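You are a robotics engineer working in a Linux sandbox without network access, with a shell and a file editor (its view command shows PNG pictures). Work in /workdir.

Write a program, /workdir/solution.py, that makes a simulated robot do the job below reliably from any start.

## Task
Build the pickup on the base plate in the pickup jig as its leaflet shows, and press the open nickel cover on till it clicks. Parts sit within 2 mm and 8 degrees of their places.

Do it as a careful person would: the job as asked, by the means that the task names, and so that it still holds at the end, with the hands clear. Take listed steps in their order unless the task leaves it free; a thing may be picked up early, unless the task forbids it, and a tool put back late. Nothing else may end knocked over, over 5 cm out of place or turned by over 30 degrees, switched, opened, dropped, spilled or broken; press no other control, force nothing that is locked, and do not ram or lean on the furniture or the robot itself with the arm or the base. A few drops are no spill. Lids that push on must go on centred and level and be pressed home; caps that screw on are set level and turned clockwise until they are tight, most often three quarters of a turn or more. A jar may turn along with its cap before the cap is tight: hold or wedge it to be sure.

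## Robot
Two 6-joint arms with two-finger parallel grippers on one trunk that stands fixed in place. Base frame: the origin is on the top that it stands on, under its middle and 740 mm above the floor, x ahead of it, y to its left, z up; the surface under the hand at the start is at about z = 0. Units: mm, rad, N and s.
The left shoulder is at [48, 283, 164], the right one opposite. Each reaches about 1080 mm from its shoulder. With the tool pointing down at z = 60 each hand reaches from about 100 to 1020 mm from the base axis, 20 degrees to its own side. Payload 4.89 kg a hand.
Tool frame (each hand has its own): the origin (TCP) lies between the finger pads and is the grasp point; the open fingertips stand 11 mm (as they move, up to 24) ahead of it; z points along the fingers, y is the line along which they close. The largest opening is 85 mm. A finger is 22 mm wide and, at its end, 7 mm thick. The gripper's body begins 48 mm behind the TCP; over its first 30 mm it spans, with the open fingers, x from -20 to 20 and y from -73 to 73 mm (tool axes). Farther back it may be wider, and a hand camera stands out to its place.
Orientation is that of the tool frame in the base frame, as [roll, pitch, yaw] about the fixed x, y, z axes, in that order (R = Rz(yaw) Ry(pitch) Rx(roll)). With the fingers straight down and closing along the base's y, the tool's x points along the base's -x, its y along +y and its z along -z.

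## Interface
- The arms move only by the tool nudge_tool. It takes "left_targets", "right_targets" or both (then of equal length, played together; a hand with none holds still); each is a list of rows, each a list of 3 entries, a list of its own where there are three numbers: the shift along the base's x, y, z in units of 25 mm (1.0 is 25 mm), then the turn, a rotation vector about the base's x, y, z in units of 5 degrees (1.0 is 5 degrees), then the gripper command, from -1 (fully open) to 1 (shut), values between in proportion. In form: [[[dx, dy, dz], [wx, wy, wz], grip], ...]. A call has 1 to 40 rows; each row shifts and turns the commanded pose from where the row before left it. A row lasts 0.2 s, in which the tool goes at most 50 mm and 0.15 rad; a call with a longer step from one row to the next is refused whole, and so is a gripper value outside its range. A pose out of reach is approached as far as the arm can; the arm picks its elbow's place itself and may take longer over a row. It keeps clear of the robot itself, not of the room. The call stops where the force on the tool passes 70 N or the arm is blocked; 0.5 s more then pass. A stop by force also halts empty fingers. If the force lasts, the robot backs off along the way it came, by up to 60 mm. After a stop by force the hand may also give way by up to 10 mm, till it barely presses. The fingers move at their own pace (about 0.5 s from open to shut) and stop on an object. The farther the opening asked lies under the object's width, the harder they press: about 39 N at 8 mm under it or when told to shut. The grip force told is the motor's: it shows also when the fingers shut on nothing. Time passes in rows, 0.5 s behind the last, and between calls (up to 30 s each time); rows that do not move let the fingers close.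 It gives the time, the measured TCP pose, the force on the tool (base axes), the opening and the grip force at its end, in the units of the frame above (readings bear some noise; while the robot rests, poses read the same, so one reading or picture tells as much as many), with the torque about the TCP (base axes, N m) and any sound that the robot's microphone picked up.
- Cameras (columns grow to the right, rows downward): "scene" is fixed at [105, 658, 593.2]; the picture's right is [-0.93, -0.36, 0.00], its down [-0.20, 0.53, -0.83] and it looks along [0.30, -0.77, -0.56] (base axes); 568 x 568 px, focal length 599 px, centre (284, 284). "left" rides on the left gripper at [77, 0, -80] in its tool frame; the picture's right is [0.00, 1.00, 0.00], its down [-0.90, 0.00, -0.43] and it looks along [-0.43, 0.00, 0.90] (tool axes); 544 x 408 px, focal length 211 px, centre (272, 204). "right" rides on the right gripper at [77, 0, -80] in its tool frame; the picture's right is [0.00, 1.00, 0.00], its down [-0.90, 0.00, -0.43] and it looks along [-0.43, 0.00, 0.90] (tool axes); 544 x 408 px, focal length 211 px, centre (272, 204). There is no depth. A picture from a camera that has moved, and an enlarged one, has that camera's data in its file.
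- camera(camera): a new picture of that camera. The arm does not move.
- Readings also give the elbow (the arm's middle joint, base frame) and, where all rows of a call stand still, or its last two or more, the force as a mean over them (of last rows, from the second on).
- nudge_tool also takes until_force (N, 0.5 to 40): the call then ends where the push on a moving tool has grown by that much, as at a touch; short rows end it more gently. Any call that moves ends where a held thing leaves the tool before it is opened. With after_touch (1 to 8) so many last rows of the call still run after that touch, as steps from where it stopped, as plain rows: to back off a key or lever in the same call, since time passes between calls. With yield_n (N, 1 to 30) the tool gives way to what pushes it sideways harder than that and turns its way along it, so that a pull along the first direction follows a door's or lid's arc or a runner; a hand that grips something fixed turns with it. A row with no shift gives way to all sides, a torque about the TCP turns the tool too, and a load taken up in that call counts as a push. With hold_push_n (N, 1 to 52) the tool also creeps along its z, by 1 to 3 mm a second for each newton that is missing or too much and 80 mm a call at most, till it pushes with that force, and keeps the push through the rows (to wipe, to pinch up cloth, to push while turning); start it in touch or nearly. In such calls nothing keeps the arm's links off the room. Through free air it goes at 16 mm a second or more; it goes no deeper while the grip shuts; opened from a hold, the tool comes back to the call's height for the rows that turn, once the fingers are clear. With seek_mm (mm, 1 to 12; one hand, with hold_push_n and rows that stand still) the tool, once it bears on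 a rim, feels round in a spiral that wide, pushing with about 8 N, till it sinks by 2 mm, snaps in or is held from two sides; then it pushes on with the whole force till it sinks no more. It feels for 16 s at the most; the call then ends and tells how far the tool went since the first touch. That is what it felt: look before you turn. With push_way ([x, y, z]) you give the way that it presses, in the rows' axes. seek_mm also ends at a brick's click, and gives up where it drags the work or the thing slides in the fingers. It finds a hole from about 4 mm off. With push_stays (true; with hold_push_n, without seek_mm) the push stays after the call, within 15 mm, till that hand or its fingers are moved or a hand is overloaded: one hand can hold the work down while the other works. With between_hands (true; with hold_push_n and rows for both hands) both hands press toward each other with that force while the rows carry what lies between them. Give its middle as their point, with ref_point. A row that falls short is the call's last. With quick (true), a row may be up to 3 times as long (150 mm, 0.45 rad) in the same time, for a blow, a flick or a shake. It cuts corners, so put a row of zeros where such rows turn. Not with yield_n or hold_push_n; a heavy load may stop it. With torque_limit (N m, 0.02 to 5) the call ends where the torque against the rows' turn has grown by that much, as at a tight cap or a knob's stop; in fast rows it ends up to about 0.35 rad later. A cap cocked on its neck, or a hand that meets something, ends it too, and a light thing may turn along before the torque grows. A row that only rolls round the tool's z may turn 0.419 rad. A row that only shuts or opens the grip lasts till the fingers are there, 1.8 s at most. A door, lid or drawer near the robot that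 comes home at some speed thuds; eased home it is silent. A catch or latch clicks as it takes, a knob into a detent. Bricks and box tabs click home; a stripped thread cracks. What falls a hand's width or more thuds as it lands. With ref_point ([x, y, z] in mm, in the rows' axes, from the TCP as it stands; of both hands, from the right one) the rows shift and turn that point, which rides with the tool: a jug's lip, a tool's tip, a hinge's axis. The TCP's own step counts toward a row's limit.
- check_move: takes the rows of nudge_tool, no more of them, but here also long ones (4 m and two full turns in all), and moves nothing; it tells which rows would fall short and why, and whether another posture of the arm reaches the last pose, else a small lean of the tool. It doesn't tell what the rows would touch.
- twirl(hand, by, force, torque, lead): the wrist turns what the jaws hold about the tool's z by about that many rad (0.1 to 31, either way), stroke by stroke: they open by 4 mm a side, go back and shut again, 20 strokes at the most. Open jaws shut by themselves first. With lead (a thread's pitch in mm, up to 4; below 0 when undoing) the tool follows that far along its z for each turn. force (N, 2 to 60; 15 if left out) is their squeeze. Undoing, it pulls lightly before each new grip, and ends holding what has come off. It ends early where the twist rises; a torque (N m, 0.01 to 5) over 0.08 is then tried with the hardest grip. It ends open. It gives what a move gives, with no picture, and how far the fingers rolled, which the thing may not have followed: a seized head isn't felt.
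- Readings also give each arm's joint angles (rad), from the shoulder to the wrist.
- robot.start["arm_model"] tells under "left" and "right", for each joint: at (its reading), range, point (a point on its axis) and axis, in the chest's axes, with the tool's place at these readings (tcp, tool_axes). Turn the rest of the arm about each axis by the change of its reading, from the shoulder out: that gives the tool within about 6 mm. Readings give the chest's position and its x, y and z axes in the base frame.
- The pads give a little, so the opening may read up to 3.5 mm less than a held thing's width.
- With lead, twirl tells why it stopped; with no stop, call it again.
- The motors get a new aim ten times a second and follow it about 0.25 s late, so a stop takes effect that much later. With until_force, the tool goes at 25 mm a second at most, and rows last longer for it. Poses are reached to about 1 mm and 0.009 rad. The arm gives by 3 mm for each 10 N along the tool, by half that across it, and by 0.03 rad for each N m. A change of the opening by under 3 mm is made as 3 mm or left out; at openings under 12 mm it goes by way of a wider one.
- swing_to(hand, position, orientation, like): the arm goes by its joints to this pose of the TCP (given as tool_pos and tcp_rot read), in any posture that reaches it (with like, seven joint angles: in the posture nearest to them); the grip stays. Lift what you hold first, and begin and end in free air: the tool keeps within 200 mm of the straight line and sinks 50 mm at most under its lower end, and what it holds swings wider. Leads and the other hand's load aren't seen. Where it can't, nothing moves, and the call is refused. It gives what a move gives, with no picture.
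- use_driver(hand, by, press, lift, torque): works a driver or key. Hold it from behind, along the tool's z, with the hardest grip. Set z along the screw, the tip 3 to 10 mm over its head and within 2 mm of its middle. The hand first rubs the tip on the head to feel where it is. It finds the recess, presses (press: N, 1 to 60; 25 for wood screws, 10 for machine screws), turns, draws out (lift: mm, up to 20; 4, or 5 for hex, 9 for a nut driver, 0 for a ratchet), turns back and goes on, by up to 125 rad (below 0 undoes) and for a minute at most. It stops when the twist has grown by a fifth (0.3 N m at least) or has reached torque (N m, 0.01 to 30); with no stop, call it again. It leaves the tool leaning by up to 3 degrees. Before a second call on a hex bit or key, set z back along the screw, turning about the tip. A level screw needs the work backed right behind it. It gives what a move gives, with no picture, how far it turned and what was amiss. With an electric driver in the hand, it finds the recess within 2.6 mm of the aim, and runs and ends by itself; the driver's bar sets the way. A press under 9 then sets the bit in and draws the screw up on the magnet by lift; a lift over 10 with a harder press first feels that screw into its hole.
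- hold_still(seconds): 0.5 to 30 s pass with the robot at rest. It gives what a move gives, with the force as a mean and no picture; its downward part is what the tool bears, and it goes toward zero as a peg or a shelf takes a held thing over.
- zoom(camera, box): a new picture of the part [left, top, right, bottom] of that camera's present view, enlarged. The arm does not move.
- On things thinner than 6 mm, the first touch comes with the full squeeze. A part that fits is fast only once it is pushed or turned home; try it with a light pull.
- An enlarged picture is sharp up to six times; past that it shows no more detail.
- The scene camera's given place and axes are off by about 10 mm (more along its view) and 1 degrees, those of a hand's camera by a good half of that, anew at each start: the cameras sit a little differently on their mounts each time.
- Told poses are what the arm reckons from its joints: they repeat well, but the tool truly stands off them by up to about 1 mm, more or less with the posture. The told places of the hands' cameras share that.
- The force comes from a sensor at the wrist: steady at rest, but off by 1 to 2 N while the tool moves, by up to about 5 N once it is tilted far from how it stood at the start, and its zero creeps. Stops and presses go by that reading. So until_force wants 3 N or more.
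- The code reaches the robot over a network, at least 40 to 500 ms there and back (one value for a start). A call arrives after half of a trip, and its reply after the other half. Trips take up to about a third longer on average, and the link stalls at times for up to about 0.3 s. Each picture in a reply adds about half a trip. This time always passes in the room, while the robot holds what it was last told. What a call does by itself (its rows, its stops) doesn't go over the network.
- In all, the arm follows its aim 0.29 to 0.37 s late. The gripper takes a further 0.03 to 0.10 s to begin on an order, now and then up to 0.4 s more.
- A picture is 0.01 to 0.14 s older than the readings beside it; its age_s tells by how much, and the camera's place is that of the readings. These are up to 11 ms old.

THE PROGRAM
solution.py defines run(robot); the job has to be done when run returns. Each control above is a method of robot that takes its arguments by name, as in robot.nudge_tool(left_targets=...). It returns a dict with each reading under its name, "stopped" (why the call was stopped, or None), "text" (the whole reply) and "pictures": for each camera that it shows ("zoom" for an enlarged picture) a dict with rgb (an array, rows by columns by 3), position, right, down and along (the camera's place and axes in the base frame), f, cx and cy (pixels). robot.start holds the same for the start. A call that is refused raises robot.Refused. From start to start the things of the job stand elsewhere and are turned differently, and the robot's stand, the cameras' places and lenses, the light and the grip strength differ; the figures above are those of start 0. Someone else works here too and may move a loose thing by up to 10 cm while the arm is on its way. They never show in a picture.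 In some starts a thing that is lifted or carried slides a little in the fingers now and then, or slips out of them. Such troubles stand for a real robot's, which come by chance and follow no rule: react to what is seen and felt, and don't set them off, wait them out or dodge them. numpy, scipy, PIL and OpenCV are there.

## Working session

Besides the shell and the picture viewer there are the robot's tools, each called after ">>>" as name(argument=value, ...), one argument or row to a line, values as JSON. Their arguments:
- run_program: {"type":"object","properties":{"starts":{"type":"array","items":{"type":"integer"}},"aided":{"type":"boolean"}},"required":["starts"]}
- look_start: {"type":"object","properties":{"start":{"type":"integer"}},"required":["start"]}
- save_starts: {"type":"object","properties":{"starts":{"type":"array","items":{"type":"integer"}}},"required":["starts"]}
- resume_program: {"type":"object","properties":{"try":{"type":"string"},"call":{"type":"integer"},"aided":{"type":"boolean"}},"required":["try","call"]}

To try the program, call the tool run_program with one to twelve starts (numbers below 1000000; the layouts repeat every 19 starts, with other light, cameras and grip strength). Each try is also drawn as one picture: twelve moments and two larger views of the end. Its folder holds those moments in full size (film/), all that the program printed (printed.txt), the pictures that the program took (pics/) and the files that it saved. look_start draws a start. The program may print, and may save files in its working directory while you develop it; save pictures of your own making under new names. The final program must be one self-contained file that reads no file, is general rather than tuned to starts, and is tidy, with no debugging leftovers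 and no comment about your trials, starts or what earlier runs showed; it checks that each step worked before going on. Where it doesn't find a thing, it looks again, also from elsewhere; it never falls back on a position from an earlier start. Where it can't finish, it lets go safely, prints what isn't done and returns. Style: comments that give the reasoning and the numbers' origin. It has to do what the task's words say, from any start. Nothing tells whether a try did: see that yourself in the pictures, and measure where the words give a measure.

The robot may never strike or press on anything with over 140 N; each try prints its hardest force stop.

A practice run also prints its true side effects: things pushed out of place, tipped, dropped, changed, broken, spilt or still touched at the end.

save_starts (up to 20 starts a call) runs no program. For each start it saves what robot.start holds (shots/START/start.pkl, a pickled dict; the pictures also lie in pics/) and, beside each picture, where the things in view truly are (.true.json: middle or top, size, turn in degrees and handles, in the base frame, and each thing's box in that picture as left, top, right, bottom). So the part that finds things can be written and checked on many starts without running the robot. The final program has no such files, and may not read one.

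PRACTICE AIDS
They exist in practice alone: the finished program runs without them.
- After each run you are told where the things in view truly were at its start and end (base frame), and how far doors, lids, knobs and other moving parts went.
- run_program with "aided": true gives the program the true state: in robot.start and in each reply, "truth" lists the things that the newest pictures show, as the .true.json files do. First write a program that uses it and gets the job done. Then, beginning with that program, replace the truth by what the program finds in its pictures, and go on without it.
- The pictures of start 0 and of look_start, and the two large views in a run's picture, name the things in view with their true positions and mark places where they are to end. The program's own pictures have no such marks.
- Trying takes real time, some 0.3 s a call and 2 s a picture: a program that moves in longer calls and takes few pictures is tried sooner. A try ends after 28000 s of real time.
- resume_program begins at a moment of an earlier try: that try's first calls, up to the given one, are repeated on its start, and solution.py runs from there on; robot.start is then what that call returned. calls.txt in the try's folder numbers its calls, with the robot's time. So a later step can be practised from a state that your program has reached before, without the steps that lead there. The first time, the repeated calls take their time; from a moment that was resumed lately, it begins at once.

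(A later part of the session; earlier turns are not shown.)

```bash
cd /workdir; cat dev/core.py
```

```text
"""Builds the pickup on the base plate in the pickup jig and clicks its cover on.

The leaflet's order is: bar magnet, a maple spacer on either side of it, black screw coil on the lead's side, cream
slug coil, six pole slugs, open nickel cover.

Pins, holes and cover leave less than 1 mm of play, while the cameras' given places are off by several millimetres.
So one arm does all the work, and first calibrates its hand camera on the base plate. Each part is then found by its
outline, measured again from close by, taken, measured in the fingers, lowered until it touches and checked in its
seat. A part that slips, slides or was moved is looked for anew, and set upright if it fell over.

Units are mm, N and degrees (rad in rotation vectors), in the robot's base frame. A part's frame lies in the middle of
its top face, with x across it, y along it and z up. The sizes of the parts were measured in close-up pictures.
"""
from collections import Counter, namedtuple
from itertools import product

import cv2
import numpy as np
from scipy import ndimage
from scipy.optimize import least_squares
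from scipy.spatial.transform import Rotation

UP = np.array([0.0, 0.0, 1.0])
# From the robot's description: the tool's axes with the fingers down, and the hand camera's place and axes (right,
# down, along, as columns) in the tool frame.
DOWN = np.diag([-1.0, 1.0, -1.0])
CAMERA_AT = np.array([77.0, 0.0, -80.0])
CAMERA_AXES = np.array([[0, -0.9023, -0.431], [1, 0, 0], [0, -0.431, 0.9023]])


class Stuck(Exception):
    """The job cannot go on."""


class Lost(Exception):
    """The part is not where it was thought to be, and has to be looked for again."""


# ---------------------------------------------------------------------------------------------------------------------
# Geometry

class Pose:
    """A place and axes (as columns), with the score of the picture match that gave them."""

    def __init__(self, pos, axes, score=0.0):
        self.pos, self.axes, self.score = np.array(pos, float), axes, float(score)

    def at(self, *offset):
        return self.pos + self.axes @ offset


def best(poses):
    return max(poses, key=lambda pose: pose.score)


def turn(vector):
    return Rotation.from_rotvec(vector).as_matrix()


def turn_vector(matrix):
    return Rotation.from_matrix(matrix).as_rotvec()


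def about_z(degrees):
    return turn(UP * np.radians(degrees))


def tool_axes(yaw, pitch=0.0, roll=0.0):
    """Fingers down, then leaned: a negative pitch turns about the closing line and lifts the camera's side."""
    return about_z(yaw) @ DOWN @ turn(np.radians([roll, -pitch, 0]))


def yaw_of(axes):
    """The turn about the vertical, read from the y axis, which a pitch leaves level."""
    return np.degrees(np.arctan2(-axes[0, 1], axes[1, 1]))


def wrap(degrees, period=360.0):
    return (degrees + period / 2) % period - period / 2


def flat_distance(a, b):
    return np.hypot(a[0] - b[0], a[1] - b[1])


def fingertip(opening):
    """How far the fingertips stand ahead of the TCP: on their 57 mm links they swing from 24 mm (shut) to 11 mm."""
    return 24.0 - 57 + np.sqrt(57 ** 2 - (opening / 2 - 5.5) ** 2)


# ---------------------------------------------------------------------------------------------------------------------
# Camera and arm

class View:
    """A picture with its camera. mount corrects the told camera pose: a shift and a turn, both in its own axes."""

    def __init__(self, picture, mount=np.zeros(6)):
        self.rgb = np.asarray(picture["rgb"])
        self.f = picture["f"]
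        self.centre = np.array([picture["cx"], picture["cy"]]) - 0.5  # array indices are the pixels' middles
        u, _, vt = np.linalg.svd(np.array([picture[k] for k in ("right", "down", "along")], float).T)
        self.told = np.array(picture["position"], float), u @ vt  # the nearest true rotation to the rounded axes
        # The root makes an edge in the shade count about as much as one in the light; the blur takes out the grain.
        self.image = cv2.GaussianBlur(np.sqrt(self.rgb.astype(np.float32) + 8), (0, 0), 0.7)
        self.set_mount(mount)

    def set_mount(self, mount):
        eye, axes = self.told
        self.eye, self.axes = eye + axes @ mount[:3], axes @ turn(mount[3:6])

    def project(self, points):
        q = (points - self.eye) @ self.axes
        return q[..., :2] / np.maximum(q[..., 2:], 1.0) * self.f + self.centre

    def shows(self, points):
        pixels = self.project(points)
        return ((pixels > 3) & (pixels < np.array(self.rgb.shape[1::-1]) - 4)).all(-1)


class Hand:
    """One arm with its gripper and camera, moved by absolute poses."""

    def __init__(self, robot, side):
        self.robot, self.side = robot, side
        self.base = np.array(robot.start["arm_model"][side]["point"][0][:2], float)  # the first joint's upright axis
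        self.lens = robot.start["pictures"][side]
        self.mount = np.zeros(6)
        self.grip, self.loaded = -1.0, False
        self.read(robot.start)
        self.aim, self.aim_axes = self.pos, self.axes  # the commanded pose, from which the rows count

    def read(self, reply):
        self.pos = np.array(reply[self.side + "_tool_pos"], float)
        self.axes = Rotation.from_euler("xyz", reply[self.side + "_tcp_rot"]).as_matrix()
        self.width = reply[self.side + "_gripper_width"]
        self.squeeze = reply[self.side + "_gripper_force"]
        self.stopped = reply.get("stopped") or ""
        self.heard = reply.get("heard") or ""

    def heading(self, pos):
        """The yaw at which the last joint is in the middle of its range. The wrist is offset by 133 mm (arm model)."""
        d = pos[:2] - self.base
        offset = np.arcsin(min(1.0, 133 / np.linalg.norm(d)))
        return np.degrees(np.arctan2(d[1], d[0]) + (offset if self.side == "left" else -offset))

    def keep_off(self, pos, distance):
        """pos, pushed out to that distance from the arm's base: nearer than 270 mm the elbow is at its stop."""
        d = pos[:2] - self.base
        return np.r_[self.base + d * max(1.0, distance / np.linalg.norm(d)), pos[2]]

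    def rows_to(self, start, start_axes, end, end_axes, step):
        """Rows of at most step mm, bent round the arm's base and turning the way that the last joint allows."""
        def unwound(pos, axes):
            return self.heading(pos) + wrap(yaw_of(axes) - self.heading(pos))

        spin = unwound(end, end_axes) - unwound(start, start_axes)
        lean = turn_vector(end_axes @ (about_z(spin) @ start_axes).T)
        radius = min(320.0, *(np.linalg.norm(p[:2] - self.base) for p in (start, end)))
        way = np.array([self.keep_off(p, radius) for p in np.linspace(start, end, 50)])
        along = np.r_[0, np.cumsum(np.linalg.norm(np.diff(way, axis=0), axis=1) + 1e-9)]
        angle = np.hypot(np.radians(spin), np.linalg.norm(lean))
        most = 0.135 * max(1.0, step / 35)  # a played row may turn 0.15 rad; those for check_move may be longer
        shares = np.linspace(0, 1, 1 + int(np.ceil(max(along[-1] / step, angle / most))))
        shifts = np.diff([np.interp(shares * along[-1], along, c) for c in way.T]).T
        turns = [turn(lean * s) @ about_z(spin * s) for s in shares]
        return [[(shift / 25).tolist(), (np.degrees(turn_vector(b @ a.T)) / 5).tolist(), self.grip]
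                for shift, a, b in zip(shifts, turns, turns[1:])]

    def play(self, rows, **options):
        """Plays the rows, 40 to a call, and one at rest behind them in which the arm or the fingers catch up."""
        rows = rows + [[[0, 0, 0], [0, 0, 0], self.grip]]
        for k in range(0, len(rows), 40):
            self.read(self.robot.nudge_tool(**{self.side + "_targets": rows[k:k + 40]}, **options))
            if self.stopped:
                break

    def move(self, pos, axes=None, step=35.0, **options):
        """Goes to the pose, and tells whether it got there."""
        pos = np.array(pos, float)
        axes = self.aim_axes if axes is None else axes
        self.play(self.rows_to(self.aim, self.aim_axes, pos, axes, step), **options)
        # The commanded pose is not told, and a stop resets it. The arm follows it in steps of about 1 mm and 0.009 rad,
        # so it lies within half a step of the measured pose; taking 0.8 of the gap keeps errors from adding up.
        self.aim = self.pos + 0.8 * np.clip(pos - self.pos, -0.55, 0.55)
        self.aim_axes = turn(0.8 * np.clip(turn_vector(axes @ self.axes.T), -0.005, 0.005)) @ self.axes
        # Emptied fingers stop squeezing, or meet each other: the thinnest part is 4 mm wide.
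        if self.loaded and (self.squeeze < 3 or self.width < 2 or "left the tool" in self.stopped):
            raise Lost("the part slipped out of the fingers")
        return not self.stopped and np.linalg.norm(pos - self.pos) < 3

    def reaches(self, *poses):
        starts = ((self.aim, self.aim_axes),) + poses
        rows = [row for a, b in zip(starts, poses) for row in self.rows_to(*a, *b, 80.0)]
        return "fall short" not in self.robot.check_move(**{self.side + "_targets": rows})["text"]

    def open_to(self, width):
        self.grip = float(np.clip(1 - width / 42.5, -1, 1))  # -1 is 85 mm, 1 is shut
        self.play([])

    def overlook(self, point, eye):
        """Brings the camera to eye with the fingers pointing at point, which then shows clear of them."""
        point = np.asarray(point, float)
        eye = self.keep_off(np.asarray(eye, float), 280.0)
        axes = turn(np.cross(-UP, (point - eye) / np.linalg.norm(point - eye))) @ DOWN
        self.move(eye - axes @ CAMERA_AT, axes)

    def picture(self):
        return View(self.robot.camera(camera=self.side)["pictures"][self.side], self.mount)

    def look(self, point, span):
        """An enlarged picture, span mm wide, round the point. More than six times would show no more."""
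        axes = self.axes @ CAMERA_AXES
        eye = self.pos + self.axes @ CAMERA_AT + axes @ self.mount[:3]
        q = (axes @ turn(self.mount[3:])).T @ (np.asarray(point) - eye)
        size = np.array(self.lens["rgb"].shape[1::-1], float)
        half = size * np.clip(span * self.lens["f"] / q[2] / size[0], 1 / 6, 1) / 2
        middle = np.clip(q[:2] / q[2] * self.lens["f"] + size / 2, half, size - half)
        reply = self.robot.zoom(camera=self.side, box=[*(middle - half), *(middle + half)])
        return View(reply["pictures"]["zoom"], self.mount)
```

```bash
cd /workdir; cat dev/vis.py
```

```text
# ---------------------------------------------------------------------------------------------------------------------
# What the things look like. Their metal mirrors the room, so they are told by their edges rather than their colour.
# A shape is an array with a row for each point on an edge: its place, then the edge's direction there.

POLES = np.arange(-25.0, 26.0, 10.0)  # six poles along a coil, 10 mm apart
PINS = np.array([[u, v, 0] for u in (-9.0, 9.0) for v in (-30.5, 30.5)])  # on the base plate, two for each coil
LYING = turn([np.pi / 2, 0, 0])


def line(a, b, count, trim=0.5):
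    a, b = np.array(a, float), np.array(b, float)
    way = (b - a) / np.linalg.norm(b - a)
    return np.c_[np.linspace(a + trim * way, b - trim * way, count), np.tile(way, (count, 1))]


def arc(centre, radius, count, start=0.0, end=2 * np.pi):
    a = start + (np.arange(count) + 0.5) / count * (end - start)
    flat = np.zeros(count)
    return np.c_[np.c_[np.cos(a), np.sin(a), flat] * radius + centre, -np.sin(a), np.cos(a), flat]


def outline(a, b, radius, counts, z=0.0):
    """A rounded rectangle of half sizes a and b; counts are the points on an end, a side and a corner."""
    across, along, corner = counts
    edges = []
    for k, (i, j) in enumerate(((1, 1), (-1, 1), (-1, -1), (1, -1))):
        edges.append(arc([i * (a - radius), j * (b - radius), z], radius, corner, k * np.pi / 2, (k + 1) * np.pi / 2))
    for s in (1, -1):
        edges.append(line([s * a, -s * b, z], [s * a, s * b, z], along, radius + 0.6))
        edges.append(line([s * a, s * b, z], [-s * a, s * b, z], across, radius + 0.6))
    return np.vstack(edges)


def flanks(centre, radius, low, high, eye, count):
    """The two sides of an upright cylinder as they show from eye."""
    way = np.array([eye[1] - centre[1], centre[0] - eye[0]])
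    way *= radius / max(np.linalg.norm(way), 1e-9)
    return np.vstack([line([*(centre + way), low], [*(centre + way), high], count),
                      line([*(centre - way), high], [*(centre - way), low], count)])


def placed(edges, pos, axes):
    return np.c_[edges[:, :3] @ axes.T + pos, edges[:, 3:] @ axes.T]


def plate_edges(eye):
    """The base plate, 41.2 x 72.8 mm, and the four pins that take the coils."""
    pins = [flanks(pin[:2], 1.17, 1.2, 9.3, eye, 10) for pin in PINS]
    return np.vstack([outline(20.58, 36.38, 0.4, (20, 36, 0))] + pins)


def coil_edges(pole=0.0, lift=0.0):
    """A coil's flange, 17.7 x 68 mm, with its pin holes and, given their radius, its screw heads or slug holes."""
    poles = [arc([0, y, lift], pole, 14) for y in POLES if pole]
    pin_holes = [arc([0, y, 0], 1.56, 8) for y in (-30.5, 30.5)]
    return np.vstack([outline(8.86, 34.0, 8.2, (1, 20, 6))] + poles + pin_holes)


def tipped_coil_edges(eye):
    """A coil on its side: the upper rims of its two 1.4 mm flanges, and the winding's ends between them."""
    rim = np.array([edge for edge in outline(8.86, 34.0, 8.2, (1, 10, 3)) if edge[0] > 1])
    flanges = [placed(rim, [u, 0, -8.86], turn([0, -np.pi / 2, 0])) for u in (-5.5, -4.1, 4.1, 5.5)]
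    return np.vstack(flanges + [line([-4, v, -8.86], [4, v, -8.86], 12) for v in (-33.3, 33.3)])


def cover_edges(window):
    """The cover's rim, 41.3 x 73 mm, and its opening, which lies at the bottom when the cover is overturned."""
    return np.r_[outline(20.67, 36.5, 4.1, (14, 24, 3)), outline(15.67, 32.35, 2.0, (14, 24, 2), window)]


def slug_edges(eye):
    """A slug, 4.9 x 14 mm with 0.8 mm chamfers, about its middle: the ends and sides that show from eye."""
    near, side = np.copysign(1.0, eye[2]), np.arctan2(eye[1], eye[0])
    end_on = abs(eye[2]) / np.linalg.norm(eye)
    end = [arc([0, 0, 7 * near], 1.6, 14), arc([0, 0, 6.2 * near], 2.44, 14)]
    sides = [flanks(np.zeros(2), 2.44, -6.2, 6.2, eye, 12), arc([0, 0, -6.2 * near], 2.44, 8, side - 1.1, side + 1.1)]
    if end_on > 0.6:
        return np.vstack(end if end_on > 0.99 else end + sides)
    return np.vstack(sides + [arc([0, 0, 7 * near], 1.6, 6, side + 1.9, side + 4.4),
                              arc([0, 0, 6.2 * near], 2.44, 6, side - 1.0, side + 1.0),
                              arc([0, 0, -7 * near], 1.6, 6, side - 1.2, side + 1.2)])


def standing_slug_edges(eye):
    return slug_edges(eye + 7 * UP) - [0, 0, 7, 0, 0, 0]


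def finger_edges(eye):
    """The camera-side faces of both fingers, 22 mm wide and 20 mm open, from the middle between their tips."""
    edges = [line([11, s * y, 8], [11, s * y, 35], 14) for s in (-1, 1) for y in (11.6, 16.6)]
    return np.vstack(edges + [line([11, s * 11.6, z], [11, s * 16.6, z], 8) for s in (-1, 1) for z in (4.0, 37.5)])


# Each shape as a function of the camera's place in the thing's frame.
EDGES = {
    # The jig's board, 80 x 127 mm and 14 mm under the plate's top, with the plate in its middle.
    "jig": lambda eye: np.r_[outline(40.0, 63.5, 1.0, (14, 22, 0), -14.0), outline(20.58, 36.38, 0.4, (8, 14, 0))],
    "plate": plate_edges,
    "plate's free half": lambda eye: np.array([edge for edge in plate_edges(eye) if edge[0] < -2]),
    "fingers": finger_edges,
    "magnet": lambda eye: outline(6.25, 31.0, 0.2, (10, 20, 0)),
    "spacer": lambda eye: outline(4.04, 27.0, 0.2, (10, 20, 0)),
    "black coil": lambda eye: coil_edges(2.83, 0.4),
    "cream coil": lambda eye: coil_edges(2.68, 0.0),
    "cover": lambda eye: cover_edges(0.0),
    "slug": standing_slug_edges,
    "held slug": lambda eye: np.array([edge for edge in standing_slug_edges(eye) if not -9 < edge[2] < 0]),
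    "slug top": lambda eye: np.r_[arc([0, 0, 0], 1.6, 14), arc([0, 0, -0.8], 2.44, 14)],
    # The ways in which a fallen part can come to lie.
    "tumbled slug": lambda eye: placed(slug_edges(eye @ LYING), 0, LYING),
    "tipped magnet": lambda eye: outline(2.0, 31.0, 0.2, (8, 20, 0)),
    "tipped spacer": lambda eye: outline(2.0, 27.0, 0.2, (8, 20, 0)),
    "tipped coil": tipped_coil_edges,
    "tipped cover": lambda eye: outline(8.55, 35.7, 0.2, (12, 24, 0)),
    "overturned coil": lambda eye: coil_edges(),
    "overturned cover": lambda eye: cover_edges(-16.5),
}


# ---------------------------------------------------------------------------------------------------------------------
# Finding shapes in pictures: match searches coarsely, fit then settles on the edges to a fraction of a pixel.

def flatten(view, centre, half, cell):
    """The picture redrawn on a level grid round centre, as if seen from straight above: grid, image, what shows."""
    ticks = [np.arange(-n, n + 1) * cell for n in np.ceil(np.broadcast_to(half, 2) / cell).astype(int)]
    grid = np.stack(np.meshgrid(*ticks, [0.0], indexing="ij"), -1)[:, :, 0] + centre
    pixels = view.project(grid).astype(np.float32)
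    coarser = cell * view.f / max((centre - view.eye) @ view.axes[:, 2], 50.0)  # pixels to a cell; blur against alias
    image = cv2.GaussianBlur(view.image, (0, 0), 0.4 * coarser) if coarser > 1.4 else view.image
    flat = cv2.remap(image, pixels[..., 0], pixels[..., 1], cv2.INTER_LINEAR, borderMode=cv2.BORDER_REPLICATE)
    return grid, flat, view.shows(grid)


def directions(flat, faint=0.15):
    """Edge directions as doubled angles, so light on dark equals dark on light; of length 1 once well over faint."""
    gx, gy = cv2.Sobel(flat, -1, 0, 1, scale=1 / 8), cv2.Sobel(flat, -1, 1, 0, scale=1 / 8)
    field = np.dstack([(gx * gx - gy * gy).sum(2), (2 * gx * gy).sum(2)])
    return field / (np.linalg.norm(field, axis=2, keepdims=True) + np.float32(faint ** 2))


def match(views, kind, centre, half, turns, cell, count=1):
    """The count best poses within half of centre, at its height. The score is 1 where all edges run as the shape's."""
    centre = np.asarray(centre, float)
    rim = int(np.ceil((20 if "slug" in kind else 90 if kind == "jig" else 48) / cell))  # the shape's reach, in cells
    scores = 0
    for view in views:
        grid, flat, shown = flatten(view, centre, np.add(half, rim * cell), cell)
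        field = directions(flat) * shown[..., None]
        maps = []
        for axes in turns:
            # Points above or below the grid are cast onto it along their lines of sight.
            edges = placed(EDGES[kind](axes.T @ (view.eye - centre)), centre, axes)
            a, b = (view.eye + (p - view.eye) * (centre[2] - view.eye[2]) / (p[:, 2:] - view.eye[2]) - centre
                    for p in (edges[:, :3], edges[:, :3] + 0.05 * edges[:, 3:]))
            along = (b - a)[:, :2] @ [1, 1j]
            doubled = -(along / (np.abs(along) + 1e-12)) ** 2 / len(along)
            stamp = np.zeros((2 * rim + 1, 2 * rim + 1, 2), np.float32)
            cells = np.clip(np.round(a[:, :2] / cell).astype(int) + rim, 0, 2 * rim)
            np.add.at(stamp, tuple(cells.T), np.c_[doubled.real, doubled.imag])
            maps.append(cv2.matchTemplate(field, stamp, cv2.TM_CCORR))
        scores = scores + np.array(maps) / len(views)
    peaks, which = scores.max(0), scores.argmax(0)
    found = []
    for _ in range(count):
        i, j = np.unravel_index(peaks.argmax(), peaks.shape)
        found.append(Pose(grid[i + rim, j + rim], turns[which[i, j]], peaks[i, j]))
        cv2.circle(peaks, (int(j), int(i)), int(10 / cell), -1.0, -1)  # within 10 mm it would be the same thing again
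    return found


def nearest_edges(view, pixels, normals, reach):
    """For each pixel: how far along its normal the likeliest edge within reach lies, and a weight from 0 to 1."""
    steps = np.arange(-reach - 2, reach + 2.01, 0.5)
    along = np.c_[-normals[:, 1], normals[:, 0]]
    profile = 0
    for side in (-1.5, 0, 1.5):  # three cuts side by side average the grain out
        at = (pixels[:, None] + steps[:, None] * normals[:, None] + side * along[:, None]).astype(np.float32)
        profile = profile + cv2.remap(view.image, at[..., 0], at[..., 1], cv2.INTER_LINEAR,
                                      borderMode=cv2.BORDER_REPLICATE) / 3
    slope, steps = np.linalg.norm(profile[:, 2:] - profile[:, :-2], axis=2), steps[1:-1]
    middle = slope[:, 1:-1]
    peaks = (middle >= slope[:, :-2]) & (middle > slope[:, 2:])
    merit = peaks * np.sqrt(middle) * np.exp(-0.5 * (steps[1:-1] / reach) ** 2)  # strong and near
    chosen, rows = merit.argmax(1) + 1, np.arange(len(pixels))
    a, b, c = (slope[rows, chosen + k] for k in (-1, 0, 1))
    offsets = steps[chosen] + 0.25 * (a - c) / np.minimum(a - 2 * b + c, -1e-6)  # the top of a parabola through them
    return offsets, np.clip((b - 0.12) / 0.3, 0, 1) * (merit.max(1) > 0)  # grain alone gives slopes of about 0.1


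def adjust(model, spread, views, reaches):
    """The x with which the edges model(x, view) lie on those of the pictures, and the share that lies within a pixel.

    spread is how far each entry of x is expected to be off (0 holds it). There is a round for each of the reaches.
    """
    spread = np.array(spread, float)
    free = np.flatnonzero(spread)
    x = np.zeros(len(spread))
    for reach in reaches:
        slopes, offsets, weights = [], [], []
        for view in views:
            edges = model(x, view)
            pixels = view.project(edges[:, :3])
            along = view.project(edges[:, :3] + 0.05 * edges[:, 3:]) - pixels
            normals = np.c_[along[:, 1], -along[:, 0]] / (np.linalg.norm(along, axis=1, keepdims=True) + 1e-12)
            shown = view.shows(edges[:, :3])
            offset, weight = nearest_edges(view, pixels, normals, reach)
            nudged = [view.project(model(x + 1e-3 * spread * (np.arange(len(x)) == i), view)[:, :3]) for i in free]
            slopes.append((1e3 * ((np.array(nudged) - pixels) * normals).sum(2)).T[shown])
            offsets.append(offset[shown])
            weights.append(weight[shown])
        slopes, offsets, weights = np.vstack(slopes), np.concatenate(offsets), np.concatenate(weights)
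        step = np.zeros(len(free))
        for _ in range(8):  # reweighted least squares: the edges of shadows and reflections drop out
            w = weights / (1 + ((offsets - slopes @ step) / max(0.5, reach / 4)) ** 2) ** 2
            step = np.linalg.solve((slopes.T * w) @ slopes + np.eye(len(free)),
                                   (slopes.T * w) @ offsets - x[free] / spread[free])
        x[free] += step * spread[free]
    agree = (np.abs(offsets - slopes @ step) < 1.0) * weights
    return x, agree.sum() / max(len(agree), 20)


def fit(views, kind, pose, spread, reaches=(5, 3, 2, 2)):
    """Refines a pose. spread: its expected errors along the base's axes (mm), then about its own (rad)."""
    shapes = {view: EDGES[kind](pose.axes.T @ (view.eye - pose.pos)) for view in views}

    def moved(x):
        return pose.pos + x[:3], pose.axes @ turn(x[3:])

    x, quality = adjust(lambda x, view: placed(shapes[view], *moved(x)), spread, views, reaches)
    return Pose(*moved(x), quality)


def triangulate(views, kind, pose):
    """The pose where the lines of sight of two views pass each other.

    The told arm poses are off by up to 1 mm, so the lines miss; the second camera is shifted to make them meet.
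    """
    alone = [best(fit([view], kind, Pose(pose.at(u, v, 0), pose.axes), [1, 1, 0, 0, 0, 0.03], (3, 2, 2))
                  for u in (0, -1, 1) for v in (0, -1, 1)) for view in views]
    rays = [(view.eye - part.pos) / (view.eye - part.pos)[2] for view, part in zip(views, alone)]
    apart, parallax = alone[1].pos - alone[0].pos, rays[0] - rays[1]
    higher = apart @ parallax / (parallax @ parallax + 1e-3)
    views[1].eye = views[1].eye - (apart - higher * parallax)
    return Pose(alone[0].pos + higher * rays[0], alone[0].axes)


def glints(view, centre, half):
    """Spots under 7 mm across that stand out in blue, as steel does on wood: from afar a slug has hardly an outline."""
    grid, flat, shown = flatten(view, centre, half, 0.5)
    blue = ndimage.gaussian_filter(flat[..., 2], 1.5)
    shine = blue / ndimage.grey_opening(blue, 15)
    return grid[shown & (shine > 1.12) & (shine == ndimage.maximum_filter(shine, 21))]


def colours(view, points):
    pixels = view.project(np.asarray(points, float)).astype(np.float32)[None]
    return cv2.remap(view.image, pixels[..., 0], pixels[..., 1], cv2.INTER_LINEAR,
                     borderMode=cv2.BORDER_REPLICATE)[0] ** 2 - 8


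def colour(view, points):
    return np.median(colours(view, points), axis=0)


def blueness(rgb):
    """Blue over red. Only ratios of it are used, since the cameras' colour casts differ."""
    return (rgb[..., 2] + 5) / (rgb[..., 0] + 5)
```

```bash
cd /workdir; sed -n 1,400p dev/job.py
```

```text
# ---------------------------------------------------------------------------------------------------------------------
# The parts and their order

# height: of the part's frame over what it lies on. depth: how far under its top the fingertips go; on the 4 mm bars
# that is a little more than their height, because the tips' corners are rounded.
Size = namedtuple("Size", "half_width half_length height depth")
SIZES = {
    "magnet": Size(6.25, 31.0, 4.0, 4.4),
    "spacer": Size(4.0, 27.0, 4.0, 4.4),
    "black coil": Size(8.87, 34.0, 11.0, 8.8),
    "cream coil": Size(8.87, 34.0, 11.0, 8.8),
    "cover": Size(20.67, 36.5, 17.1, 12.0),
    "slug": Size(2.44, 2.44, 14.0, 5.0),
    "tumbled slug": Size(2.44, 7.0, 2.44, 5.4),
    "tipped magnet": Size(2.0, 31.0, 12.5, 8.0),
    "tipped spacer": Size(2.0, 27.0, 8.0, 7.0),
    "tipped coil": Size(5.5, 34.0, 17.7, 14.0),
    "tipped cover": Size(8.55, 36.5, 41.3, 18.0),
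    "overturned coil": Size(8.87, 34.0, 11.0, 8.8),
    "overturned cover": Size(20.67, 36.5, 17.1, 12.0),
}
# What to look for when a part is not found upright.
FALLEN = {
    "magnet": ("tipped magnet",),
    "spacer": ("tipped spacer",),
    "black coil": ("tipped coil", "overturned coil"),
    "cream coil": ("tipped coil", "overturned coil"),
    "cover": ("overturned cover", "tipped cover"),
    "slug": ("tumbled slug",),
}

# place: in the frame of the base plate, whose x points to the lead; for slugs in that of the cream coil.
# entry: how far over its place the part first can meet something (a pin's tip, a hole's rim, a coil's flange).
# hides: the steps that cannot be checked once this part is on.
Step = namedtuple("Step", "kind place entry hides")
MAGNET = Step("magnet", (0, 0, 4), 3, ())
SPACERS = tuple(Step("spacer", (u, 0, 4), 11, ()) for u in (-12.6, 12.6))
LOOSE = (MAGNET, *SPACERS)  # nothing guides these into their places
BLACK_COIL = Step("black coil", (9, 0, 15), 7, LOOSE)
CREAM_COIL = Step("cream coil", (-9, 0, 15), 7, SPACERS[:1])
SLUGS = tuple(Step("slug", (0, v, 3), 11, ()) for v in POLES.tolist())
COVER = Step("cover", (0, 0, 18.5), 17, SLUGS)
STEPS = (*LOOSE, BLACK_COIL, CREAM_COIL, *SLUGS, COVER)

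PLATE_TOP = 26.0  # over the bench, with the plate in the jig
RACK_TOP = 14.0  # the rack on which magnet and spacers are laid out
# The told pose and the camera's mount may each be off by 1 mm, and both errors turn with the wrist. So after half a
# turn a thing shows up to 4 mm elsewhere; with the plate's play in the jig, that is how far round it is looked for.
STRAY = 5.5
TRAVEL = 95.0  # at this height of the TCP a held part clears the finished pickup (44 mm) by about 20 mm

# Yaw, pitch and roll of the tool, then the TCP's distance beyond and back from the plate's middle. Turns about all
# three axes and two distances are what tells an error of the camera's place from one of its direction.
CALIBRATION_POSES = ((0, 0, 0, 0, 130), (0, 0, 0, 70, 55), (0, 0, 0, 0, 55), (0, -25, 0, 0, 60), (0, 0, 22, 20, 60),
                     (0, 0, -22, 20, 60), (-90, 0, 0, 20, 55), (90, 0, 0, 20, 55), (180, 0, 0, 20, 55))
# Each new survey of the bench looks from elsewhere, so that glare and shade move; the last two also reach further out.
SURVEY_SHIFTS = ((0, 0, 0), (-30, 50, 0), (-50, -50, 0), (-80, 120, 0), (-80, -120, 0))
# A fallen part may lie with an end, or a wide one with a side, on the jig's 12 mm board: up to 0.25 rad.
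SLANTS = ((0, 0, 0), (0.12, 0, 0), (-0.12, 0, 0), (0.24, 0, 0), (-0.24, 0, 0))
ROLLS = ((0, 0.25, 0), (0, -0.25, 0))
# The chamfers catch a part from about 0.8 mm off. One that missed twice is aimed about that far to each side in turn.
AIMS = ((0, 0, 0), (0, 0, 0), (0.7, 0, 0), (-0.7, 0, 0), (0, 0.7, 0), (0, -0.7, 0))

# A part as found, with the picture from above; flat tells that it lies level on the bench, rack or plate.
Sighting = namedtuple("Sighting", "kind pose view flat")


def turns_near(axes, span, step):
    return [about_z(a) @ axes for a in np.arange(-span, span + 0.01, step)]


def turns_of(kind, yaw=0.0, span=88, step=4):
    """The turns to search. Half a turn changes no part; a tumbled slug may also lean on something by about 45 deg."""
    if kind == "tumbled slug":
        leans = [about_z(yaw) @ turn([tilt, 0, 0]) for tilt in (-0.8, 0, 0.8)]
        return [axes for lean in leans for axes in turns_near(lean, span, 2 * step)]
    return [np.eye(3)] if kind == "slug" else turns_near(about_z(yaw), span, step)


def top_over_frame(kind, part):
    """A tumbled slug's frame lies in its middle; that of all else in its top."""
    return np.abs(part.axes[2, 1:]) @ [7, 2.44] if kind == "tumbled slug" else 0.0


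class Grip:
    """A way to take a part.

    twist: the tool's yaw against the part; at 0 the fingers close on its ends, at 90 on its sides.
    offset: how far from the pads' middle, toward the camera, the part comes to lie.
    doubt: by how much the part's height may be off.
    usual: the part can be built in from this grip. After any other it is first set down in the open.
    """

    def __init__(self, kind, twist, pitch, offset, depth, doubt=0.0, usual=False):
        self.kind, self.twist, self.pitch, self.offset = kind, twist, pitch, offset
        self.depth, self.doubt, self.usual = depth, doubt, usual
        self.width = 2 * (SIZES[kind].half_width if twist % 180 else SIZES[kind].half_length)
        self.opening = min(85, self.width + 9)

    def pose(self, part):
        """The tool's pose, reckoned from the lower corner of the 22 mm wide fingertips."""
        yaw = yaw_of(part.axes) + self.twist
        edge = 11 if self.pitch > 0 else -11
        corner = part.pos + tool_axes(yaw)[:, 0] * (edge - self.offset)
        corner[2] += top_over_frame(self.kind, part) - self.depth
        axes = tool_axes(yaw, self.pitch)
        return corner - axes @ [edge, 0, fingertip(self.width - 1)], axes

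    def footprint(self, part):
        """The cells under the open fingers, with 2 mm to spare, in a map of 0.8 mm cells and 64 mm round the part."""
        u, v = np.meshgrid(np.arange(-13.0, 13.1, 0.5), np.arange(-1.0, 12.1, 0.5) + self.opening / 2)
        feet = np.vstack([np.c_[u.ravel() - self.offset, s * v.ravel()] for s in (-1, 1)])
        feet = feet @ tool_axes(yaw_of(part.axes) + self.twist)[:2, :2].T
        return tuple(np.round(feet / 0.8 + 80).astype(int).T)

    def meets(self, part, pins):
        """Whether the 22 x 7 mm fingers would meet one of these pins (1.2 mm in radius) as they come down or close."""
        along, across, _ = np.abs((pins - part.pos) @ tool_axes(yaw_of(part.axes) + self.twist) + [self.offset, 0, 0]).T
        return np.any((along < 12.2) & (across > self.width / 2 - 1.2) & (across < self.opening / 2 + 8.2))


# ---------------------------------------------------------------------------------------------------------------------
# The job. A score is the share of a shape's edges that a picture bears out: about 0.7 or more where the thing is
# there, and 0.4 or less on a bare seat or bench. The thresholds lie between.

class Job:
    def __init__(self, robot):
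        self.hands = [Hand(robot, side) for side in ("left", "right")]
        self.hand = None  # the one that works
        self.plate = self.coil = None  # the poses of the base plate and, once it is on, the cream coil
        self.held = None  # the held part's pose in the tool frame
        self.bench = self.wood = None  # the bench's height and colour
        self.last_seen = None  # where the hand last had, or expected, the part in work
        self.missed = []  # kind, place and the tool's yaw, for things that could not be taken when the hand came
        self.yard = None  # the spot and yaw at which fallen parts are turned over
        self.to_do, self.insertions = list(STEPS), Counter()
        self.tiles, self.guesses, self.surveys = [], {}, 0  # the pictures of the bench, and what they suggest

    # Setting up

    def set_up(self):
        """Picks the arm that has the jig nearest the middle of its reach (270 to 915 mm), and calibrates it."""
        self.plate = self.find_jig()
        self.hand, idle = sorted(self.hands, key=lambda hand: abs(flat_distance(self.plate.pos, hand.base) - 580)
                                 + 40 * (hand.side == "right"))
        side = np.sign(idle.base[1])
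        if not idle.move([-190, side * 850, 400], tool_axes(side * 90)):  # swung back, its elbow is out of the way too
            raise Stuck("the idle arm did not get out of the way")
        if not any(self.calibrate() and self.tie_to_fingers() for _ in range(3)):
            raise Stuck("the hand camera could not be calibrated")
        self.bench = self.plate.pos[2] - PLATE_TOP

    def find_jig(self):
        """Looks with both hands, from up to three places. The plate's red lead confirms the jig and tells its turn."""
        for x, y in ((330, 200), (400, 480), (450, 120)):
            seen = []
            for hand in self.hands:
                hand.move(hand.keep_off(np.array([x, np.sign(hand.base[1]) * y, 400]), 330), DOWN)
            for hand in self.hands:
                found = match([hand.picture()], "jig", [400, hand.pos[1], PLATE_TOP], [260, 480], turns_of("jig"), 2, 2)
                seen += [(guess, hand) for guess in found]
            for guess, hand in sorted(seen, key=lambda item: -item[0].score):
                view = hand.look(guess.pos, 345)
                jig = match([view], "jig", guess.pos, 30, turns_near(guess.axes, 6, 2), 1.0)[0]
                for half_turn in (0, 180):
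                    jig.axes = jig.axes @ about_z(half_turn)
                    # The lead leaves the plate at one corner, and covers about a quarter of this patch.
                    lead = colours(view, [jig.at(u, v, -5) for u in range(22, 36) for v in range(-66, -36, 2)])
                    if jig.score > 0.55 and np.mean(lead[:, 0] > 2 * lead[:, 1]) > 0.1:
                        return jig
        raise Stuck("the pickup jig was not found")

    def calibrate(self):
        """Finds the camera's mount and the plate's pose together, as those that explain views from all round."""
        hand = self.hand
        hand.open_to(85)
        hand.overlook(self.plate.pos, [*self.plate.pos[:2], 340])
        view = hand.look(self.plate.pos, 345)
        start = match([view], "jig", self.plate.pos, 45, turns_near(self.plate.axes, 4, 1), 1.0)[0]
        corners = outline(20.58, 36.38, 0.4, (2, 2, 0))
        # The unknowns: the mount's shift and turn (spread as the robot's description gives it), the plate's shift, yaw.
        spread = np.array([5, 5, 5, 0.015, 0.015, 0.015, 20, 20, 5, 0.05])
        views, sightings, x = [], [], np.zeros(10)

        def plate(x):
            return start.pos + x[6:9], turn(UP * x[9]) @ start.axes

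        def misses(x):
            shape = placed(corners, *plate(x))[:, :3]
            for view in views:
                view.set_mount(x[:6])
            pixels = [(view.project(shape) - sighting).ravel() for view, sighting in zip(views, sightings)]
            return np.r_[np.concatenate(pixels) / 3, x / spread]  # a coarse match is good to about 3 pixels

        def model(dx, view):
            view.set_mount((x + dx)[:6])
            pos, axes = plate(x + dx)
            return placed(plate_edges(axes.T @ (view.eye - pos)), pos, axes)

        # Each view's coarse match improves the estimate with which the next one is aimed.
        for yaw, pitch, roll, beyond, back in CALIBRATION_POSES:
            pos, axes = plate(x)
            tool = tool_axes(yaw, pitch, roll)
            station = pos + about_z(yaw) @ [beyond, 0, 0] - back * tool[:, 2]
            if abs(wrap(yaw - hand.heading(pos))) > 160 or not self.go(station, tool):  # the last joint ends at 165
                continue
            view = hand.look(pos, 130)
            found = best(match([view], "plate", pos + UP * dz, 24, turns_near(axes, 2, 1), 0.4)[0]
                         for dz in range(-9, 10, 3))
            if found.score > 0.45:
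                views.append(view)
                sightings.append(view.project(placed(corners, found.pos, found.axes)[:, :3]))
                x = least_squares(misses, x, loss="soft_l1", x_scale=spread).x
                hand.mount = x[:6]
        if len(views) < 6:
            return False
        dx, score = adjust(model, spread, views, (5, 3, 2, 2))
        hand.mount, self.plate = (x + dx)[:6], Pose(*plate(x + dx), score)
        return score > 0.55

    def tie_to_fingers(self):
        """The told tool pose is off by up to 1 mm, so the mount is shifted until the fingers show where they belong."""
        hand = self.hand
        self.travel(self.plate.pos + [20, 0, 0], DOWN)
        hand.open_to(20)
        axes = hand.axes @ np.diag([1.0, -1.0, -1.0])
        tips = Pose(hand.pos + hand.axes[:, 2] * fingertip(hand.width), axes)
        view = hand.look(tips.at(11, 0, 18), 80)
        seen = best(fit([view], "fingers", Pose(tips.at(x, y, 0), axes), [1, 1, 0, 0, 0, 0], (8, 5, 3))
                    for x in np.arange(-3.6, 4, 1.2) for y in np.arange(-3.6, 4, 1.2))
        if seen.score < 0.4:
            return False
        hand.mount[:3] -= (seen.pos - tips.pos) @ hand.axes @ CAMERA_AXES
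        self.plate.pos -= seen.pos - tips.pos
        return True

    # Moving about

    def go(self, pos, axes):
        return self.hand.reaches((pos, axes)) and self.hand.move(pos, axes)

    def rise(self):
        if self.hand.pos[2] < TRAVEL - 10:
            self.hand.move([*self.hand.aim[:2], TRAVEL], step=15)

    def travel(self, pos, axes):
        self.rise()
        return self.go(np.r_[pos[:2], TRAVEL], axes)

    def can_reach(self, pos, axes):
        return self.hand.reaches((np.r_[pos[:2], TRAVEL], axes), (pos, axes))

    def lower(self, pos, force=4.0, step=4.0):
        """Goes down until the tool touches (under 3 N the sensor is not sure), and tells how much height was left."""
        self.hand.move(pos, step=step, until_force=force)
        return self.hand.pos[2] - pos[2]

    # Finding parts

    def overlook(self, point, eye, span):
        """A picture of point from eye; but the hand stays short of the leaflet, which stands 210 mm beyond the jig."""
        self.rise()
        self.hand.overlook(point, np.minimum(eye, [self.plate.pos[0] + 130, np.inf, np.inf]))
        return self.hand.look(point, span)

    def tile(self, point, share):
        """A picture of the bench round point. The hand goes that share of the way from the jig, and leans for more."""
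        point = np.r_[point[:2], self.bench]
        return point, self.overlook(point, np.r_[(self.plate.pos + share * (point - self.plate.pos))[:2], 360], 345)

    def survey(self, shift=SURVEY_SHIFTS[0]):
        """Nine overlapping tiles round the jig."""
        self.tiles = [self.tile(self.plate.pos + [x, way * y, 0] + shift, 0.6)
                      for x, way in ((130, 1), (-20, -1), (-170, 1)) for y in (-240, 0, 240)]
        self.wood = np.median([view.rgb[::8, ::8] for _, view in self.tiles], axis=(0, 1, 2))
        self.guesses, self.surveys = {}, self.surveys + 1

    def on_paper(self, view, point, kind):
        """The leaflet draws the parts at about their true size; but there they have white round them, not wood."""
        def white(edges, least):
            return np.mean(blueness(colours(view, edges[:, :3])) > least * blueness(self.wood))

        if white(arc(point, SIZES[kind].half_length + 12, 36), 1.3) > 0.5:
            return True
        # Near the leaflet's foot half of that ring is wood. There the margin tells: a band on the jig's side of the
        # drawing, longer than any part, and less blue where the hand shades it.
        bands = (line(point - [x, 80, 0], point - [x, -80, 0], 33) for x in range(0, 43, 3))
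        return point[0] > self.plate.pos[0] + 150 and any(white(band, 1.2) > 0.6 for band in bands)

    def shiny(self, view, part, kind):
        """Whether the brighter part of a supposed slug is steel: lighter in blue than its surroundings, and grey."""
        length = SIZES[kind].half_length - 1
        seen = colours(view, [part.at(u, v, 0) for u in (-1, 0, 1) for v in np.linspace(-length, length, 7)])
        lit = seen[np.argsort(seen[:, 2])[-4]]
        around = np.percentile(colours(view, arc(part.pos, 10, 24)[:, :3])[:, 2], 30)
        return lit[2] > 1.1 * around and blueness(lit) > 1.2 * blueness(self.wood)

    def candidates(self, kind, tiles, reach):
        """Where the tiles may show such a part, the likeliest first, each with the place from which it was seen."""
        small = "slug" in kind
        half = np.minimum([125, 175] if small else [110, 150], reach)  # a tile shows 260 x 345 mm
        found = []
        for point, view in tiles:
            centre = point + UP * SIZES[kind].height
            if small:
                seen = [match([view], kind, spot, SIZES[kind].half_length, turns_of(kind), 0.5)[0]
                        for spot in glints(view, centre, half) if not self.on_paper(view, spot, kind)]
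                seen = [part for part in seen if part.score > 0.45 and self.shiny(view, part, kind)]
            else:
                seen = [part for floor in (0, RACK_TOP, 30)  # on the bench, on the rack or board, on the pickup
                        for part in match([view], kind, centre + UP * floor, half, turns_of(kind), 1.0, 3)]
                seen = [part for part in seen if part.score > 0.6 and not self.on_paper(view, part.pos, kind)]
            found += [(part, view.eye) for part in seen]
        distinct = []
        for part, eye in sorted(found, key=lambda item: -item[0].score):
            if all(flat_distance(part.pos, other.pos) > (6 if small else 14) for other, _ in distinct):
                distinct.append((part, eye))
        return distinct[:(24 if small else 6) if len(tiles) > 1 else 4]

    def confirm(self, kind, guess, eye):
        """Looks at a candidate from above and from 100 mm aside, which also gives its height. None if it is false."""
        small = "slug" in kind
        aside = about_z(60 + 30 * (self.surveys % 3)) @ np.r_[guess.pos[:2] - self.hand.base, 0]
        aside *= np.copysign(100, aside @ (self.plate.pos - guess.pos)) / np.linalg.norm(aside)
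        above = np.r_[guess.pos[:2], 260]
        views = [self.overlook(guess.pos, above + shift, 110 if small else 170) for shift in (0, aside)]
        turns = turns_of(kind, yaw_of(guess.axes), 16 if small else 4, 2)
        if not small:
            leans = SLANTS + (ROLLS if SIZES[kind].half_width > 8 else ())
            turns = [axes @ turn(lean) for axes in turns for lean in leans]
        # The part lies on the line of sight on which it was first seen, at most as high as on top of the pickup.
        heights = self.bench + SIZES[kind].height + np.arange(0, 43, 2 if small else 3.5)
        ray, cell = (guess.pos - eye) / (guess.pos - eye)[2], 0.35 if small else 0.6
        found = best(match(views, kind, eye + ray * (z - eye[2]), 7, turns, cell)[0] for z in heights)
        turning = {"slug": [0, 0, 0], "tumbled slug": [0.3, 0, 0.2]}.get(kind, [0.1, 0.1, 0.05])
        part = fit(views, kind, triangulate(views, kind, found), [1, 1, 2] + turning)
        clear = part.score > 0.62 or found.score > 0.9  # a soft lens lowers the fit's score, but hardly the match's
        if not clear or not self.looks_like(kind, part, views) or self.built_in(kind, part):
            return None
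        # Where it rests on the bench, the rack or the plate, their known height is surer than that from two views.
        level = np.eye(3) if kind == "slug" else about_z(yaw_of(part.axes))
        for floor in (0, RACK_TOP, PLATE_TOP) if kind in ("magnet", "spacer") else (0,):
            top = self.bench + floor + SIZES[kind].height
            if abs(part.pos[2] - top) < 3 and part.axes[2, 2] > 0.98:
                part = fit(views[:1], kind, Pose([*part.pos[:2], top], level), [1, 1, 0, 0, 0, turning[2]], (3, 2))
                return Sighting(kind, part, views[0], True)
        return Sighting(kind, part, views[0], False)

    def looks_like(self, kind, part, views):
        """Tells the part from other things of much the same outline."""
        def paint(offsets):
            return colour(views[0], [part.at(u, v + w, 0) for v in POLES for u, w in offsets])

        middle = paint([(-1, -1), (-1, 1), (1, -1), (1, 1)])
        if "slug" in kind:
            return self.shiny(views[0], part, kind)
        if kind in ("cover", "overturned cover"):
            other = "overturned cover" if kind == "cover" else "cover"
            return part.score > fit(views, other, part, [0.3, 0.3, 0.5, 0, 0, 0], (3, 2)).score
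        if kind == "tipped cover":  # a plain rectangle, which stray edges bear out more easily than other shapes
            return part.score > 0.75
        if kind == "overturned coil":  # its underside shows no poles, which are half of an upright coil's edges
            return match(views, "cream coil", part.pos, 1, [part.axes], 0.3)[0].score < 0.68
        if kind == "tipped coil":  # the copper winding
            return middle[0] > 1.45 * middle[1]
        if "coil" in kind:  # dark holes in a cream flange, or bright screws in a black one
            return (middle.sum() < 0.75 * paint([(-5.5, 0), (5.5, 0)]).sum()) == (kind == "cream coil")
        if "spacer" in kind:  # maple is lighter than the bench
            return middle.sum() > 0.9 * self.wood.sum()
        return blueness(middle) > 1.25 * blueness(self.wood)  # the magnet is grey

    def built_in(self, kind, part):
        """Whether this is a part that already sits in the pickup. The reaches are under half a step to a neighbour."""
        small = "slug" in kind
        reach = [3, 3, 10] if small else [7.5, 7.5, 3.5]
        done = [step for step in STEPS if step not in self.to_do and (step in SLUGS) == small]
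        return any(np.linalg.norm((part.pos - self.seat(step).pos) / reach) < 1 for step in done)

    def searches(self):
        """Where to look, in turn: tiles, how far round their middles, and by kind their candidates not yet tried."""
        if self.last_seen is not None:  # close by first, so that the work goes on with a part just set down
            tile = self.tile(self.last_seen, 0.9)
            yield [tile], 40, {}
            yield [tile], np.inf, {}
        yield self.tiles, np.inf, self.guesses
        for shift in SURVEY_SHIFTS:
            self.survey(shift)
            yield self.tiles, np.inf, self.guesses

    def find(self, kind):
        """A part of that kind, upright or fallen. Each search tries its clear candidates before the doubtful ones.

        A thing that twice could not be taken is passed over until a new survey has shown nothing else.
        """
        surveys = self.surveys
        for tiles, reach, guesses in self.searches():
            for least, lie in product((0.7, 0.0), (kind, *FALLEN[kind])):
                if lie not in guesses:
```

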